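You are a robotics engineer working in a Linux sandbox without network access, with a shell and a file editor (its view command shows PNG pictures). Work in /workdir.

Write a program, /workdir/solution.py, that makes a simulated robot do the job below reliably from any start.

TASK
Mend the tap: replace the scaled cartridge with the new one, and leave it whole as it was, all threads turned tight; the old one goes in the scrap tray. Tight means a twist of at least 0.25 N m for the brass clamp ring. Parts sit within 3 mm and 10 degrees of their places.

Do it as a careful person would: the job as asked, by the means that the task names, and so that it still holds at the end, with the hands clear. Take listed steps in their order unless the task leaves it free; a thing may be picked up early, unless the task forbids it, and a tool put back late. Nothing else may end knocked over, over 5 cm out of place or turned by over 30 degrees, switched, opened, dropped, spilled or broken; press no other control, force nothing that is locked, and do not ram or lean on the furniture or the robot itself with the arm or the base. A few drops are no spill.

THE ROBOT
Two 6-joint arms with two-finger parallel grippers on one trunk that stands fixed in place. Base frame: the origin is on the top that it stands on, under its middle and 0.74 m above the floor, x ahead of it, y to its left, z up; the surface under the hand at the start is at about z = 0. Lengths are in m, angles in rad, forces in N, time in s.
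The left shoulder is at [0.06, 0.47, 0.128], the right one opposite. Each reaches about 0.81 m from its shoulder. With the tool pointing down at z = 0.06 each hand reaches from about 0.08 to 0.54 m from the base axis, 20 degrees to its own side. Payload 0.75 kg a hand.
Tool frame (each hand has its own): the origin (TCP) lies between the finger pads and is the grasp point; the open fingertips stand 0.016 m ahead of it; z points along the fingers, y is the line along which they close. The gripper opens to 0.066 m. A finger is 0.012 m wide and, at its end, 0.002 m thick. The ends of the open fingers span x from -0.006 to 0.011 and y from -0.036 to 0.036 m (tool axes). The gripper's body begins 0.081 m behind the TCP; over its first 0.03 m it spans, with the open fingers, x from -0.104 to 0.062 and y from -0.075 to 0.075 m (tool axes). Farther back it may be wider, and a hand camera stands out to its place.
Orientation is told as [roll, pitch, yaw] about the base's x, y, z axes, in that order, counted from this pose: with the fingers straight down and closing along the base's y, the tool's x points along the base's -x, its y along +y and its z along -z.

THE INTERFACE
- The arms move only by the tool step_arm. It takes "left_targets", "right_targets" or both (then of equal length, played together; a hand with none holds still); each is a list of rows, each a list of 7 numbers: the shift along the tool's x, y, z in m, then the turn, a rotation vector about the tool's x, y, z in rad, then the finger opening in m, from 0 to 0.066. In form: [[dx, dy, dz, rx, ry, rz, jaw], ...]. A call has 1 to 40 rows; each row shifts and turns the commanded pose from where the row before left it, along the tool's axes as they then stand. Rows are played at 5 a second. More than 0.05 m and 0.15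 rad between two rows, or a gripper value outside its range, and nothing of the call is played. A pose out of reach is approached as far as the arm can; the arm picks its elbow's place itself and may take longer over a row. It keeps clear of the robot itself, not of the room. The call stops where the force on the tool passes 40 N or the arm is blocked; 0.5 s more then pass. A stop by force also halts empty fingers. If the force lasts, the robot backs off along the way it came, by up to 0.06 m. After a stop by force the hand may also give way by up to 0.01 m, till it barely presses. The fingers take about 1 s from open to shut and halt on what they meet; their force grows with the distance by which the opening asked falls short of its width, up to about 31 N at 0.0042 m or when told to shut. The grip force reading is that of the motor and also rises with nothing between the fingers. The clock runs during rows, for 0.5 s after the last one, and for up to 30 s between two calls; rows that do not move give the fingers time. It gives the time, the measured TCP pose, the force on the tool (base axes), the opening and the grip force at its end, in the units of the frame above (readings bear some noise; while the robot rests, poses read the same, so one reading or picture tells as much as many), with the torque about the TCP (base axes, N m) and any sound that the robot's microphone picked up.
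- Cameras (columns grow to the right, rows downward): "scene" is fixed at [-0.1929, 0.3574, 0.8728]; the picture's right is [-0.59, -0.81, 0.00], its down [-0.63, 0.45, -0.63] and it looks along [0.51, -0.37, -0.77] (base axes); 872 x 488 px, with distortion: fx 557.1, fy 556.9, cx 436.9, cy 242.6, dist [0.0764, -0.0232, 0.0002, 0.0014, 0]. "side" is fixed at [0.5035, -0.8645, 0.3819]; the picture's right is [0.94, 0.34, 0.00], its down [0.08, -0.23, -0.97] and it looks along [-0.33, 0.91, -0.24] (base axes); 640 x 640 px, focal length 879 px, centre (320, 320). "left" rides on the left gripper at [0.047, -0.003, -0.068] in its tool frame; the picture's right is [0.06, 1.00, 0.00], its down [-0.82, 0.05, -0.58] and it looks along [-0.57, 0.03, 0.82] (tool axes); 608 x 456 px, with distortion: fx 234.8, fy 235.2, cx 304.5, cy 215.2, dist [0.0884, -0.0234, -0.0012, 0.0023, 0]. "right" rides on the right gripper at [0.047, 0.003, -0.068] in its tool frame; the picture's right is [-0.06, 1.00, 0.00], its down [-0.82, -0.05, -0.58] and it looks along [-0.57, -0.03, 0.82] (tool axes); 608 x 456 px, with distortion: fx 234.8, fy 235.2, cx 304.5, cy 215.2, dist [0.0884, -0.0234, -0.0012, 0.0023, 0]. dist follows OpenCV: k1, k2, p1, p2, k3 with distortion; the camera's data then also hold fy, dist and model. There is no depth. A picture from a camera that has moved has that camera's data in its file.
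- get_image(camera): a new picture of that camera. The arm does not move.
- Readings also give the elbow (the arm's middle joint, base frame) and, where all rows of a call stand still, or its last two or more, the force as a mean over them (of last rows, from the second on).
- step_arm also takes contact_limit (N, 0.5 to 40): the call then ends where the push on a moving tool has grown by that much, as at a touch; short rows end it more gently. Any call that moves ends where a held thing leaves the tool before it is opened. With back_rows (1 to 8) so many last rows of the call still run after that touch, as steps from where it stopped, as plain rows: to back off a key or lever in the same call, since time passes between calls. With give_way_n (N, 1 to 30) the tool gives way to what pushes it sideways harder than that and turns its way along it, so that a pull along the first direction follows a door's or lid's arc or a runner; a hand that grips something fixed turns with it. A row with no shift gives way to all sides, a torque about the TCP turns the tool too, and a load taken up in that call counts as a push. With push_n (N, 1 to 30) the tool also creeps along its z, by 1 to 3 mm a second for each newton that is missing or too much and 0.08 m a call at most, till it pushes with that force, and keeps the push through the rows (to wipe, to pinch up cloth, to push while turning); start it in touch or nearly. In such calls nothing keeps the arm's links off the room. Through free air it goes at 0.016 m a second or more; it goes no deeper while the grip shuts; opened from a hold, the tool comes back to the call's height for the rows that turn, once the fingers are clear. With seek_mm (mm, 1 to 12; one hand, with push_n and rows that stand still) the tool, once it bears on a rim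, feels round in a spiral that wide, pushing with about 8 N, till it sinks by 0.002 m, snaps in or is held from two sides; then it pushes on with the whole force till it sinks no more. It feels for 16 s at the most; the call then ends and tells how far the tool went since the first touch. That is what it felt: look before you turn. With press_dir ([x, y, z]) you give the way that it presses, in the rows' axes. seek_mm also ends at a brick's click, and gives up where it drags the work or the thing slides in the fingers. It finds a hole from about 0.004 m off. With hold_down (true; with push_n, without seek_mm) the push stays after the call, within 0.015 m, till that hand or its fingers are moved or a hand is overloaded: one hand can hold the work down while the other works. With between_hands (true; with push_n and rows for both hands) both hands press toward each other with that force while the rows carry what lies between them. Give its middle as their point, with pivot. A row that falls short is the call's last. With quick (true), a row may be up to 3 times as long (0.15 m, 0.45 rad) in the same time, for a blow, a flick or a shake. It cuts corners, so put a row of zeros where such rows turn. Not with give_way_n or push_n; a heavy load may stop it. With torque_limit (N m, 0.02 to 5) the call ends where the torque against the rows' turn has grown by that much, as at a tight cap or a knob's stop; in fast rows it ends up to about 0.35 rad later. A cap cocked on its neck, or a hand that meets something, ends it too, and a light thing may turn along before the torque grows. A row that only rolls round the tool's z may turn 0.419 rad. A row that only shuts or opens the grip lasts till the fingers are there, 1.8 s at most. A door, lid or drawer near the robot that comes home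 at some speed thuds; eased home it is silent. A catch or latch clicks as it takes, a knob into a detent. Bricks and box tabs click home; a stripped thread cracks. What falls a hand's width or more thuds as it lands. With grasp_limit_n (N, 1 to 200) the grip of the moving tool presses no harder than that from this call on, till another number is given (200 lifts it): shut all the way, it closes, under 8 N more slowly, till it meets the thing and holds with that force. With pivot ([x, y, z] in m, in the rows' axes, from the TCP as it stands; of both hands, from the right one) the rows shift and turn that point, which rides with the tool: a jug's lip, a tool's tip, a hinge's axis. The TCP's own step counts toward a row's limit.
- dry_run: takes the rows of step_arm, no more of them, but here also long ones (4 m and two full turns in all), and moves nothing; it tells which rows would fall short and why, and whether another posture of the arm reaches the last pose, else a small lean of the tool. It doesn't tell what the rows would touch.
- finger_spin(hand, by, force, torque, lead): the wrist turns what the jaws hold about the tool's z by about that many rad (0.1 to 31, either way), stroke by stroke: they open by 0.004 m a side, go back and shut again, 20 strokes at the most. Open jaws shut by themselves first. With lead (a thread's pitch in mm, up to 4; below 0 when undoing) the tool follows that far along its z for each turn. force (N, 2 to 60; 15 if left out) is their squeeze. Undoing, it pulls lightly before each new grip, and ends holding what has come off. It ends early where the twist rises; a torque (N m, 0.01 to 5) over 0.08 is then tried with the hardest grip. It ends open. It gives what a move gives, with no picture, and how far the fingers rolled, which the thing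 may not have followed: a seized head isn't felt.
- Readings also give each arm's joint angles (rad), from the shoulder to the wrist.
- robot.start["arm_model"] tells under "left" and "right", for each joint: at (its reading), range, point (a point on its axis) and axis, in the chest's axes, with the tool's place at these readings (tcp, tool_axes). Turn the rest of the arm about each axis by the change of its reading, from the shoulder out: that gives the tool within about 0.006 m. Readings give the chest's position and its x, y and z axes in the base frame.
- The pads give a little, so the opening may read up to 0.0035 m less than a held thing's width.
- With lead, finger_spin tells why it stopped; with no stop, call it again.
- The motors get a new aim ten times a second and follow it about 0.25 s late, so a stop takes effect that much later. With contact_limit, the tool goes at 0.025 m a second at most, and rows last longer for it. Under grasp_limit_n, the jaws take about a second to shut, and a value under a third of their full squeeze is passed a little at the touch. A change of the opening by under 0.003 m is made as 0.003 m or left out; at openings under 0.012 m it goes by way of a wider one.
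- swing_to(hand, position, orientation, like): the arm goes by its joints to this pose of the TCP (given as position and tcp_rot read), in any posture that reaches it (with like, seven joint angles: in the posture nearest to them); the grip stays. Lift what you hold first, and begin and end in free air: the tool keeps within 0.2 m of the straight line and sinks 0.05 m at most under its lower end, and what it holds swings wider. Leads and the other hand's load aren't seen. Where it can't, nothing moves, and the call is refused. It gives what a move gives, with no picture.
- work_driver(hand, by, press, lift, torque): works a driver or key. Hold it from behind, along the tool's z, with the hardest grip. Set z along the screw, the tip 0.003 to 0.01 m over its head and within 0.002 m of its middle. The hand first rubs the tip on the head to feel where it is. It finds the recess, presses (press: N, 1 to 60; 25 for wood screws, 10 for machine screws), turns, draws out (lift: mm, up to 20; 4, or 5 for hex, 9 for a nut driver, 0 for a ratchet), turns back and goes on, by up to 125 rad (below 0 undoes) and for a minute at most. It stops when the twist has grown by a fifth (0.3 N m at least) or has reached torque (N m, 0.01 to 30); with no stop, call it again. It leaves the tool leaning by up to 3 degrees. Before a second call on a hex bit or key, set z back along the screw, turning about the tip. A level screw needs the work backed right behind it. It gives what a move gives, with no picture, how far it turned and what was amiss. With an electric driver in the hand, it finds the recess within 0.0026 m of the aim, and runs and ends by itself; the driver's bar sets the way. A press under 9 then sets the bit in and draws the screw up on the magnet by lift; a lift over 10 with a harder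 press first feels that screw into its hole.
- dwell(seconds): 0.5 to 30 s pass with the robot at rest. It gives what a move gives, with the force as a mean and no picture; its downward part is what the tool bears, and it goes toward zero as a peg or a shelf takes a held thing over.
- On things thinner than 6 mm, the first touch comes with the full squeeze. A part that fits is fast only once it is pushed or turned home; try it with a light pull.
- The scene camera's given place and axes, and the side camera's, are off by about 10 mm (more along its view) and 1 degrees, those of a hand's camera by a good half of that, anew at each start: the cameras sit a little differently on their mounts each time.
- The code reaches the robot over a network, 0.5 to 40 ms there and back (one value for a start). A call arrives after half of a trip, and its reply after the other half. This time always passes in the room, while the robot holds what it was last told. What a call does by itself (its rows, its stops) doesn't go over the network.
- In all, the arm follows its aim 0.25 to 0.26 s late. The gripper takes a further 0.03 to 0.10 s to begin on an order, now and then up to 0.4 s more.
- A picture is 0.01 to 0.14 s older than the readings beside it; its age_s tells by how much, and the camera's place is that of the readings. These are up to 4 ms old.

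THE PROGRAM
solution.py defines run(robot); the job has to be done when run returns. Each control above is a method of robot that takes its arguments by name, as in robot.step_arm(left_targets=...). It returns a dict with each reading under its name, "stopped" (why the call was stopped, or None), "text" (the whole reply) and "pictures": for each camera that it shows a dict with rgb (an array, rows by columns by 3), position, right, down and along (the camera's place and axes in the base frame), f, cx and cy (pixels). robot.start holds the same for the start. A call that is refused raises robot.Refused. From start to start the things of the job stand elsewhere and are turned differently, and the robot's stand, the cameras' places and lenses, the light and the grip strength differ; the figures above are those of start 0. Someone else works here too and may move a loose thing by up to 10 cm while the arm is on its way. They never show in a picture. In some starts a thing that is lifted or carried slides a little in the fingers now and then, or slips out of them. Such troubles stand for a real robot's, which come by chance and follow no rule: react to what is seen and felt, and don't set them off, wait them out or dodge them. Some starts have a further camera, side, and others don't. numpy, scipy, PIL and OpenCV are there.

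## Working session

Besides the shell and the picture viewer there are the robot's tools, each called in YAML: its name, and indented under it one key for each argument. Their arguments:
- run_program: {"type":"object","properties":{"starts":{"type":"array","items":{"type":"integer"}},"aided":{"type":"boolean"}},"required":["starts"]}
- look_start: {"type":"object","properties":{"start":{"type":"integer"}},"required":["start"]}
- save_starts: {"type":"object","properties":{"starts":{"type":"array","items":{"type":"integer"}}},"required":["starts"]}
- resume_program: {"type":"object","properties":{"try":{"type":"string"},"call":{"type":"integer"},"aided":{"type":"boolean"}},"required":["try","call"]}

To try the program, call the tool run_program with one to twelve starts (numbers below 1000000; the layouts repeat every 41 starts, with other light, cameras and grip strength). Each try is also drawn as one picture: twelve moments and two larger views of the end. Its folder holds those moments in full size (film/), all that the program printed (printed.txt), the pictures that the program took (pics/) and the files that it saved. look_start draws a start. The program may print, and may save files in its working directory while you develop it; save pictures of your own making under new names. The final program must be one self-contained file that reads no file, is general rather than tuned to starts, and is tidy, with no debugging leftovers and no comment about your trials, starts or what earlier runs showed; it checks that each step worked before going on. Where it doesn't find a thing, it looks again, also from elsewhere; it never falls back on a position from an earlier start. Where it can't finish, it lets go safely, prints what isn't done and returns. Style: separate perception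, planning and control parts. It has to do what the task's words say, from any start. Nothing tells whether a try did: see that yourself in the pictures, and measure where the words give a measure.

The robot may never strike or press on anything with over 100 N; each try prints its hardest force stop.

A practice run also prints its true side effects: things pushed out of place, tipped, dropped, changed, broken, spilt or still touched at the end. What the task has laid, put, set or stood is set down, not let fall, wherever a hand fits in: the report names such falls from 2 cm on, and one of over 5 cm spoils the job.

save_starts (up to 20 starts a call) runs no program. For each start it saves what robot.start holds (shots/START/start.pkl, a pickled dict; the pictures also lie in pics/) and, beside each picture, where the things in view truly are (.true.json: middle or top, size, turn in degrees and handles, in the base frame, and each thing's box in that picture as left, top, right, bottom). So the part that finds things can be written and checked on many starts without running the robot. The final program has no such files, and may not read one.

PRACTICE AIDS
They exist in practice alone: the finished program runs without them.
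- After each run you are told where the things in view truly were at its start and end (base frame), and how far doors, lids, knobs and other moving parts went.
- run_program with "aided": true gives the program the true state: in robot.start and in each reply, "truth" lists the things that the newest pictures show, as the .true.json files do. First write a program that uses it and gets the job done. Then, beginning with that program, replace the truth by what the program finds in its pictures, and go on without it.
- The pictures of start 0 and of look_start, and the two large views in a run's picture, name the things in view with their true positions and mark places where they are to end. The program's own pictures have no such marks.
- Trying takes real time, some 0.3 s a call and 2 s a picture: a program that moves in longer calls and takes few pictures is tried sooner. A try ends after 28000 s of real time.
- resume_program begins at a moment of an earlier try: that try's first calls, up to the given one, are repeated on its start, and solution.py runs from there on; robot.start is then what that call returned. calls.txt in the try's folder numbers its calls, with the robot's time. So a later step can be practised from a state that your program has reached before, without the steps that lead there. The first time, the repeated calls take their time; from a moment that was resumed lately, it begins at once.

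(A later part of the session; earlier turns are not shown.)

```bash
cd /workdir && ls && ls src dev && wc -l src/* && cat src/1*
```

```text
bench
cal
dev
pics
runs
shots
solution.py
src
start0
t_leaf.py
t_list.py
t_list2.py
dev:
a1.py
a10.py
a2.py
a3.py
a4.py
a5.py
a6.py
a7.py
a8.py
a9.py
b.sh
b1.py
b2.py
brief.py
c1.py
c10.py
c11.py
c2.py
c3.py
c4.py
c5.py
c6.py
c7.py
c8.py
c9.py
calib.pkl
calls.py
cam.py
cases.py
d1.py
d2.py
d3.py
dbg.py
devlib.py
e1.py
e2.py
e3.py
e4.py
e5.py
e6.py
e7.py
e8.py
e9.py
ed1.py
f1.py
f2.py
f3.py
f4.py
f5.py
finger.pkl
g1.py
g2.py
g3.py
g4.py
h1.py
i1.py
i2.py
inj.py
j1.py
j2.py
k1.py
k2.py
k3.py
k4.py
k5.py
k6.py
k7.py
k8.py
kin.py
lay.py
mk.py
moves.py
new_tail.py
off.py
p0.py
plot.py
raw.py
rec.sh
sheet.py
src_v019
src_v025
src_v026
sub.py
tile.py
trace.py
view.py
xlib.py

src:
1_geometry.py
2_shapes.py
3_perception.py
4_planning.py
5_control.py
6_task.py
  206 src/1_geometry.py
  283 src/2_shapes.py
  524 src/3_perception.py
  274 src/4_planning.py
  655 src/5_control.py
   39 src/6_task.py
 1981 total
"""Mend a mixer tap: swap its scaled cartridge for the new one and put it together again.

The file has five parts: geometry, the shapes of the things, perception, planning and control.
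The job at the end strings them together. Poses are 4 x 4 matrices in the base frame.
"""
from collections import namedtuple
from contextlib import suppress
from copy import copy
from functools import cache
from itertools import product

import cv2
import numpy as np
from scipy.spatial import ConvexHull, KDTree
from scipy.spatial.transform import Rotation

MM = 0.001
DEG = np.pi / 180
X, Y, Z = np.eye(3)


class Trouble(Exception):
    """A step did not come off."""


# ---------------------------------------------------------------------------------------------
# Geometry
# ---------------------------------------------------------------------------------------------

def rotation(vector):
    return cv2.Rodrigues(np.asarray(vector, float))[0]


def rotation_vector(matrix):
    return Rotation.from_matrix(matrix).as_rotvec()


def frame(position=(0, 0, 0), axes=np.eye(3)):
    pose = np.eye(4)
    pose[:3, :3], pose[:3, 3] = axes, position
    return pose


def frame_of_axes(position, axes):
    """The pose with these roughly orthogonal x, y and z axes."""
    u, _, v = np.linalg.svd(np.transpose(axes))
    return frame(position, u @ v)


def inverse(pose):
    return frame(-pose[:3, :3].T @ pose[:3, 3], pose[:3, :3].T)


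def transform(pose, points):
    return points @ pose[:3, :3].T + pose[:3, 3]


def motion(twist):
    """The pose for a shift and a rotation vector, given as six numbers."""
    return frame(twist[:3], rotation(twist[3:]))


def twist_of(pose):
    return np.r_[pose[:3, 3], rotation_vector(pose[:3, :3])]


def turn(vector, point=(0, 0, 0)):
    """The rotation about an axis through a point."""
    axes = rotation(vector)
    return frame(point - axes @ point, axes)


def raised(pose, height):
    return frame(height * Z) @ pose


def between(start, end, share):
    swing = rotation_vector(start[:3, :3].T @ end[:3, :3])
    return frame(start[:3, 3] + share * (end[:3, 3] - start[:3, 3]),
                 start[:3, :3] @ rotation(share * swing))


def upright(position, yaw=0.0):
    return frame(position, rotation(yaw * Z))


def yaw_of(pose):
    return np.arctan2(pose[1, 0] - pose[0, 1], pose[0, 0] + pose[1, 1])


def lean_of(pose):
    """The angle between the pose's z axis and straight up."""
    return np.arccos(np.clip(pose[2, 2], -1, 1))


def wrapped(angle):
    return (angle + np.pi) % (2 * np.pi) - np.pi


def dot(first, second):
    return np.einsum('...i,...i', first, second)


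def norm(vectors):
    return np.sqrt(dot(vectors, vectors))


def unit(vectors):
    return vectors / np.maximum(norm(vectors), 1e-12)[..., None]


def jacobian(function, size):
    """The value of a function at zero and its derivative there."""
    value = function(np.zeros(size))
    return value, np.stack([(function(step) - value) / 1e-6 for step in np.eye(size) * 1e-6], -1)


# The table as a grid of cells.
CELL = 4 * MM
CORNER = np.array([-0.2, -0.8])
GRID = np.dstack(np.meshgrid(CORNER[0] + CELL * np.arange(250), CORNER[1] + CELL * np.arange(400), 0, indexing='ij')).squeeze()


def cells_of(points):
    return tuple(np.clip(np.int32((points[..., axis] - CORNER[axis]) / CELL + 0.5), 0, GRID.shape[axis] - 1)
                 for axis in (0, 1))


def widened(grid, distance):
    size = 2 * round(distance / CELL) + 1
    return cv2.dilate(np.float32(grid), cv2.getStructuringElement(cv2.MORPH_ELLIPSE, (size, size)))


def footprint(points):
    """The cells under the hull of some points."""
    cells = np.zeros(GRID.shape[:2], np.uint8)
    return cv2.fillConvexPoly(cells, cv2.convexHull(np.column_stack(cells_of(points)[::-1])), 1) > 0


def depth_in(region):
    """For each cell, how far it lies inside the region."""
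    return CELL * cv2.distanceTransform(np.uint8(region), cv2.DIST_L2, 5)


HAND_DOWN = frame(axes=np.diag([-1.0, 1.0, -1.0]))


class Kinematics:
    """A waist, two links in a vertical plane and a wrist whose three axes meet."""

    def __init__(self, model, chest):
        self.used = [i for i, axis in enumerate(model['axis']) if norm(axis) > 0.5]
        self.points = transform(chest, np.array(model['point'])[self.used])
        self.axes = unit(np.array(model['axis'])[self.used] @ chest[:3, :3].T)
        self.limits = np.array(model['range'])[self.used]
        self.tool = chest @ frame_of_axes(model['tcp'], model['tool_axes'])
        self.rest = np.array(model['at'])[self.used]
        straight = np.r_[self.rest[:3], 0, 0, 0]
        self.tool, self.points, self.axes = self.chain(straight)
        self.rest = straight
        self.shoulder = self.points[1]
        self.wrist_in_tool = transform(inverse(self.tool), self.points[4])
        self.links = norm(self.points[[2, 4]] - self.points[[1, 2]])
        across = unit(np.cross(Z, self.points[4] - self.shoulder))
        self.senses = np.sign([self.axes[0] @ Z, -self.axes[1] @ across, -self.axes[2] @ across])
        self.rest_angles = self._arm_angles(self.points[4])
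        self.wrist_frame = frame_of_axes(
            (0, 0, 0), [self.axes[3], self.axes[4], np.cross(self.axes[3], self.axes[4])])[:3, :3]
        self.roll_sense = np.sign(self.axes[3] @ self.axes[5])

    def chain(self, joints):
        """The tool's pose, and a point and the direction of each joint's axis."""
        pose, points, axes = np.eye(4), [], []
        for point, axis, angle in zip(self.points, self.axes, joints - self.rest):
            points.append(transform(pose, point))
            axes.append(pose[:3, :3] @ axis)
            pose = pose @ turn(axis * angle, point)
        return pose @ self.tool, np.array(points), np.array(axes)

    def forward(self, joints):
        return self.chain(joints)[0]

    def levers(self, joints):
        """How the tool's position changes with each joint, one row a joint."""
        pose, points, axes = self.chain(joints)
        return np.cross(axes, pose[:3, 3] - points)

    def _arm_angles(self, wrist):
        offset = wrist - self.shoulder
        upper, fore = self.links
        span = min(norm(offset), upper + fore)
        at_shoulder = np.arccos(np.clip((upper**2 + span**2 - fore**2) / (2 * upper * span), -1, 1))
        at_elbow = np.arccos(np.clip((upper**2 + fore**2 - span**2) / (2 * upper * fore), -1, 1))
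        rise = np.arctan2(offset[2], norm(offset[:2]))
        return self.senses * [np.arctan2(offset[1], offset[0]), rise + at_shoulder, at_elbow]

    def inverse(self, pose):
        """Joint angles for the pose with the elbow up; beyond reach, the elbow is straight."""
        arm = self.rest[:3] + self._arm_angles(transform(pose, self.wrist_in_tool)) - self.rest_angles
        arm[0] = wrapped(arm[0])
        carried = np.eye(3)
        for axis, angle in zip(self.axes, arm - self.rest[:3]):
            carried = carried @ rotation(axis * angle)
        m = self.wrist_frame.T @ carried.T @ pose[:3, :3] @ self.tool[:3, :3].T @ self.wrist_frame
        return np.r_[arm, np.arctan2(m[1, 0], -m[2, 0]), np.arccos(np.clip(m[0, 0], -1, 1)),
                     self.roll_sense * np.arctan2(m[0, 1], m[0, 2])]
```

```bash
cd /workdir && cat src/2*
```

```text
# ---------------------------------------------------------------------------------------------
# Shapes: each thing is a few convex solids whose edges can be looked for in a picture
# ---------------------------------------------------------------------------------------------

# How a solid's colour differs from its surroundings, in red, green and blue.
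ANY = np.zeros(3)
DARK = -np.ones(3) / np.sqrt(3)
BLUE = np.array([-1.0, 0.0, 1.0]) / np.sqrt(2)
BRASS = np.array([1.0, 1.0, -2.0]) / np.sqrt(6)
RED = np.array([2.0, -1.0, -1.0]) / np.sqrt(6)

# How far a thing may be from where it is believed to be.
CLOSE, NEARBY, FAR, ANYWHERE = 0.02, 0.14, 0.3, 2.0


class Outline(namedtuple('Outline', 'points normals tints depths')):
    """Points on edges, each with the way out of its solid and that solid's tint and depth."""

    def only(self, chosen):
        return Outline(*(field[chosen] for field in self))


class Solid:
    """A convex solid. One that is not traced only hides what lies behind it."""

    def __init__(self, vertices, tint=ANY, creases=False, traced=True):
        self.vertices, self.tint, self.creases, self.traced = np.array(vertices, float), tint, creases, traced
        hull = ConvexHull(self.vertices)
        self.triangles = self.vertices[hull.simplices]
        self.planes = np.unique(hull.equations.round(7), axis=0)
        face, corner = np.nonzero(hull.neighbors > np.arange(len(hull.neighbors))[:, None])
        faces = hull.equations[np.c_[face, hull.neighbors[face, corner]]]
        ends = self.triangles[face[:, None], (corner[:, None] + [1, 2]) % 3]
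        bend = dot(faces[:, 0, :3], faces[:, 1, :3])
        real = bend < 1 - 1e-7
        self.faces, self.ends, self.sharp = faces[real], ends[real], creases & (bend[real] < 0.92)
        self.depth = np.sort(np.ptp(self.vertices, axis=0))[1] / 2

    def outline(self, eye):
        """Evenly spread points on the silhouette and the creases, as seen from the eye."""
        facing = self.faces[..., :3] @ eye + self.faces[..., 3] > 0
        rim = facing[:, 0] != facing[:, 1]
        edges = np.flatnonzero(rim | (facing[:, 0] & self.sharp))
        rays = unit(self.ends[edges] - eye)
        run = np.r_[0, np.cumsum(norm(rays[:, 0] - rays[:, 1]))]
        count = int(np.clip(run[-1] / 0.02, 10, 130))
        place = np.interp((np.arange(count) + 0.5) / count * run[-1], run, np.arange(len(run)))
        edge = edges[place.astype(int)]
        start, step = self.ends[edge, 0], self.ends[edge, 1] - self.ends[edge, 0]
        points = start + step * (place % 1)[:, None]
        normals = unit(np.cross(step, points - eye))
        normals *= np.sign(np.sum(normals * (points - self.vertices.mean(0)), 1))[:, None]
        return Outline(points, normals, np.outer(rim[edge], self.tint), np.full(count, self.depth))

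    def hides(self, points, eye):
        near = points + 1.5 * MM * unit(eye - points)
        here = near @ self.planes[:, :3].T + self.planes[:, 3] - 0.3 * MM
        there = self.planes[:, :3] @ eye + self.planes[:, 3] - 0.3 * MM
        crossing = here / np.where(here == there, 1e-9, here - there)
        enter = np.where(here > 0, np.where(there > 0, 2, crossing), 0).max(1)
        leave = np.where((here <= 0) & (there > 0), crossing, 1).min(1)
        return enter < leave


def outline_of(shape, eye):
    """The edge points of a list of solids that the eye can see."""
    pieces = {index: solid.outline(eye) for index, solid in enumerate(shape) if solid.traced}
    owners = np.repeat(list(pieces), [len(piece.points) for piece in pieces.values()])
    outline = Outline(*map(np.concatenate, zip(*pieces.values())))
    hidden = np.any([solid.hides(outline.points, eye) & (owners != index) for index, solid in enumerate(shape)], 0)
    return outline.only(~hidden)


def turned(profile, centre=(0, 0), **style):
    """A solid of revolution; the profile lists radius and height in mm."""
    angles = np.arange(40) * np.pi / 20
    return Solid([(MM * (centre[0] + r * np.cos(a)), MM * (centre[1] + r * np.sin(a)), MM * z)
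                  for r, z in profile for a in angles], **style)


def disc(radius, height, **style):
    return turned([(radius, height - 0.1), (radius, height)], **style)


def block(xs, ys, zs, **style):
    """A box; the bounds are in mm."""
    return Solid(MM * np.array(list(product(xs, ys, zs))), **style)


def placed(shape, pose, traced=True):
    return [Solid(transform(pose, solid.vertices), solid.tint, solid.creases, solid.traced and traced)
            for solid in shape]


def skin_of(shape, spacing=6 * MM):
    """Points all over the surface of a list of solids."""
    points = []
    for triangle in np.vstack([solid.triangles for solid in shape]):
        count = int(norm(triangle - triangle[[1, 2, 0]]).max() / spacing) + 1
        a, b = np.triu_indices(count + 1)
        points.append(np.c_[a, b - a, count - b] / count @ triangle)
    points = np.vstack(points)
    spread = np.unique(np.round(points / spacing), axis=0, return_index=True)[1]
    return np.vstack([points[spread], *(solid.vertices for solid in shape)])


class Thing:
    """A thing that lies flat on the table, and where it is believed to be.

    Its first solid is its main body. Its doubt is how far off it may be; 0 once seen from close by.
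    """
    leeway = (10, 10, 1), (0.3, 0.3, 15)          # how far it may be from a rough guess, in mm and degrees

    def __init__(self, name, shape, tint, bulk=None, most_turn=180):
        self.name, self.shape, self.tint, self.bulk, self.most_turn = name, shape, tint, bulk or shape, most_turn
        self.skin, self.core = skin_of(self.bulk), shape   # the core is what is looked for first
        self.middle = (shape[0].vertices.min(0) + shape[0].vertices.max(0)) / 2
        self.radius = shape[0].vertices[:, 1].max()
        self.pose, self.doubt = None, ANYWHERE

    @property
    def centre(self):
        return transform(self.pose, self.middle)

    def attitudes(self):
        """The ways in which it may be turned, in rough steps."""
        yaw = 0 if self.pose is None else yaw_of(self.pose)
        return [turn((yaw + step * DEG) * Z) for step in range(-self.most_turn, self.most_turn + 1, 30)]

    def resting(self, attitude, shape):
        """The pose at which a shape of the thing lies on the table, with its middle over the origin."""
        corners = transform(attitude, np.vstack([solid.vertices for solid in shape]))
        return frame(-np.r_[transform(attitude, self.middle)[:2], corners[:, 2].min()]) @ attitude


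class Part(Thing):
    """A part of the tap, with a round body; its frame lies in the middle of its underside.

    Given in mm are its seat's height, how far above that it starts to slide on and is well on,
    and the heights at which the fingers pinch it on the table and on the tap. The forces, in N,
    are the most that it takes to slide it on and to pull it off. The tilts, in degrees, are those
    in which it can be laid down; the first is best.
    """
    leeway = (8, 8, 5), (10, 10, 12)

    def __init__(self, name, shape, tint, seat, slide, holds, forces, tilts, handle=()):
        super().__init__(name, shape, tint)
        self.seat, self.handle, self.core = frame(seat * MM * Z), handle, shape[:1] if handle else shape
        self.entry, self.well_on = np.multiply(slide, MM)
        self.table_hold, self.tap_hold = np.multiply(holds, MM)
        self.drag, self.pull = forces
        self.rests = [self.resting(turn(np.multiply(tilt, DEG)), shape) for tilt in tilts]

    def attitudes(self):
        return [turn(rotation(heading * DEG * Z) @ X * tilt * DEG)
                for tilt, step in zip(range(0, 181, 30), (360, 60, 36, 30, 36, 60, 360)) for heading in range(0, 360, step)]

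    def fall(self):
        """Takes the part to have landed somewhere round the place below it."""
        self.pose, self.doubt = frame(self.centre * [1, 1, 0]) @ self.rests[0], NEARBY


# The tap's frame lies on the table under its axis; the slot is at +x and the spout at -y.
PLATE = block((-80, 80), (-75, 75), (4, 12), tint=DARK)
TAP_BODY = [turned([(30.5, 12), (30.5, 98)], traced=False), block((-20, 20), (-118, 0), (38, 73), traced=False)]
NECK = [turned([(22.5, 98), (22.5, 110)], creases=True), disc(18, 110.1)]

DOTS = [disc(2.5, 24.5, centre=(-6, 0), tint=RED), disc(2.5, 24.5, centre=(6, 0), tint=BLUE)]
DOT_SPACING = 12 * MM
LEVER = [turned([(21, 0), (21, 20), (18.3, 23.1)], creases=True), *DOTS,
         block((-4.75, 4.75), (-4.75, 4.75), (0, 0.1), tint=DARK),
         Solid(MM * np.array([(side * x, y, z) for x, z in ((8.5, 15), (10.5, 17), (10.5, 22.5), (8.5, 24.5))
                              for side in (-1, 1) for y in (-100, -19)]))]
# Where the handle can be pinched: a frame whose y axis goes through it, and its width that way.
HANDLE = [(frame(MM * np.array([0, -48, 20]), rotation(quarter * np.pi / 2 * Y)) @ turn(np.pi / 2 * Z), width * MM)
          for quarter, width in enumerate((21, 9.5, 21, 9.5))]
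DOME = [turned([(28.8, 0)] + [(16.8 + 12 * np.cos(a), 28 + 10 * np.sin(a)) for a in np.arange(0, 91, 15) * DEG]),
        disc(28.8, 29), disc(14.4, 38.1), disc(26, 0)]
RING = [turned([(25, 0), (25, 24)], creases=True), disc(11.7, 24.1), disc(21, 0)]
BOARD = [block((-60, 60), (-60, 60), (0, 8), tint=BRASS)]
TRAY = [block((-75, 75), (-60, 60), (0, 35), tint=RED)]
TRAY_FLOOR = 4 * MM
TRAY_SHELL = [block((-75, 75), (-60, 60), (0, 4)),
              *(block((side * 71, side * 75), (-60, 60), (0, 35)) for side in (-1, 1)),
              *(block((-75, 75), (side * 56, side * 60), (0, 35)) for side in (-1, 1))]


def cartridge(tint):
    """Body, collar, square stem and the lug that goes into the tap's slot."""
    return [turned([(17.5, 0), (17.5, 37.8)], tint=tint, creases=True),
            turned([(11.5, 37.8), (11.5, 49)], creases=True),
            block((-4.25, 4.25), (-4.25, 4.25), (49, 67.8), tint=BRASS, creases=True),
            block((17, 20.5), (-4, 4), (19, 36), tint=tint, creases=True)]


DOTS_ON_TAP = 162.5 * MM * Z
WHOLE_TAP = [PLATE, *TAP_BODY, turned([(30, 98), (30, 136)], traced=False),
             turned([(22, 136), (22, 162)], traced=False),
             block((-15, 15), (-102, 0), (151, 162), traced=False), *placed(DOTS, frame(138 * MM * Z))]

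# One finger's silhouette in the tool frame, counted from its gripping face: a point far up the
# back, the two corners of the tip, and a point far up the face.
FINGER = MM * np.array([[15.6, 17.3, -19.6], [8.9, 0.2, 16.1], [-1.0, -0.2, 14.9], [-25.1, 6.6, -49.8]])
OPEN = 66 * MM
PINCH = MM * np.array([2, 0, 8])                  # where the pads hold best


@cache
def hand_skin(opening):
    """Points on the fingers, the gripper's body, the camera and the wrist, in the tool frame."""
    fingers = [Solid(MM * np.array([(x, side * (opening / MM / 2 + y), z)
                                    for xs, ys, z in (((-4, 10), (0, 3), 16), ((-15, 17), (0, 18), -20),
                                                      ((-30, 28), (0, 32), -55), ((-30, 28), (0, 32), -81))
                                    for x in xs for y in ys])) for side in (-1, 1)]
    body = Solid(MM * np.array([(x, side * y, z) for x, y in ((-104, 30), (-40, 75), (40, 75), (62, 30))
                                for side in (-1, 1) for z in (-81, -140)]))
    camera, wrist = block((35, 62), (-22, 22), (-81, -62)), block((-40, 40), (-40, 40), (-240, -140))
    return np.vstack([skin_of(fingers, 7 * MM), skin_of([body, camera, wrist], 14 * MM)])


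class Bench:
    """The things of the job and what is known of them."""

    def __init__(self):
        self.tap = Thing('tap', [PLATE, *TAP_BODY, *NECK], DARK, most_turn=30)
        self.tray = Thing('scrap tray', TRAY, RED, bulk=TRAY_SHELL)
        self.board = Thing('board', BOARD, BRASS)
        standing, lying, inverted = (0, 0, 0), (90, 0, 0), (180, 0, 0)
        self.lever = Part('lever', LEVER, ANY, 138, (14, 7), (12, 12), (4, 24),
                          [(10.5, 0, 0), (0, 90, 0), (0, -90, 0), inverted], HANDLE)
        self.dome = Part('dome', DOME, ANY, 98, (27, 7), (16, 16), (4, 24), [standing, lying, inverted])
        self.ring = Part('clamp ring', RING, BRASS, 101, (12, 7), (13, 13), (4, 8), [standing, lying, inverted])
        self.old, self.new = (Part(name, cartridge(tint), tint, 84, (26, 18), (22, 37), (20, 28), [standing, lying])
                              for name, tint in (('scaled cartridge', ANY), ('new cartridge', BLUE)))
        self.parts = [self.new, self.old, self.ring, self.dome, self.lever]
        self.things = [self.tap, self.tray, self.board, *self.parts]
        self.riders = []                          # the parts that sit squarely on the tap
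        self.clear = np.zeros(GRID.shape[:2], bool)   # the cells of the table that hold nothing unknown
        self.shoulders = []
        self.snags = []                           # the tool's poses at which a grip went wrong

    def seat(self, part):
        return self.tap.pose @ part.seat

    def height_of(self, part):
        """How far the part is above its seat."""
        return (part.pose - self.seat(part))[2, 3]

    def is_on_tap(self, part):
        """Whether the part stands squarely on the tap's axis, slid on at least a little."""
        offset = inverse(self.seat(part)) @ part.pose
        return norm(offset[:2, 3]) < 6 * MM and -6 * MM < offset[2, 3] < part.entry - 2 * MM and lean_of(offset) < 8 * DEG

    def put_on_tap(self, part):
        yaw = yaw_of(inverse(self.tap.pose) @ part.pose)
        part.pose = self.seat(part) @ upright(max(self.height_of(part), 0) * Z, yaw)
        self.riders.append(part)

    def put_whole_tap(self, pose):
        self.tap.pose, self.tap.doubt = pose, 0
        self.riders = [self.old, self.ring, self.dome, self.lever]
        for part in self.riders:
            part.pose, part.doubt = self.seat(part), 0

    def move(self, thing, pose):
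        for part in self.riders if thing is self.tap else []:
            part.pose = pose @ inverse(thing.pose) @ part.pose
        thing.pose = pose

    def floor(self):
        """For each cell, the height at which a part would lie there."""
        heights = np.zeros(GRID.shape[:2])
        for thing, solid in ((self.board, BOARD[0]), (self.tray, TRAY_SHELL[0]), (self.tap, PLATE)):
            if thing.pose is not None:
                heights[footprint(transform(thing.pose, solid.vertices))] = solid.vertices[:, 2].max()
        return heights

    def tap_shape(self):
        """The tap with the parts on it."""
        return self.tap.shape + [solid for part in self.riders
                                 for solid in placed(part.shape, inverse(self.tap.pose) @ part.pose)]
```

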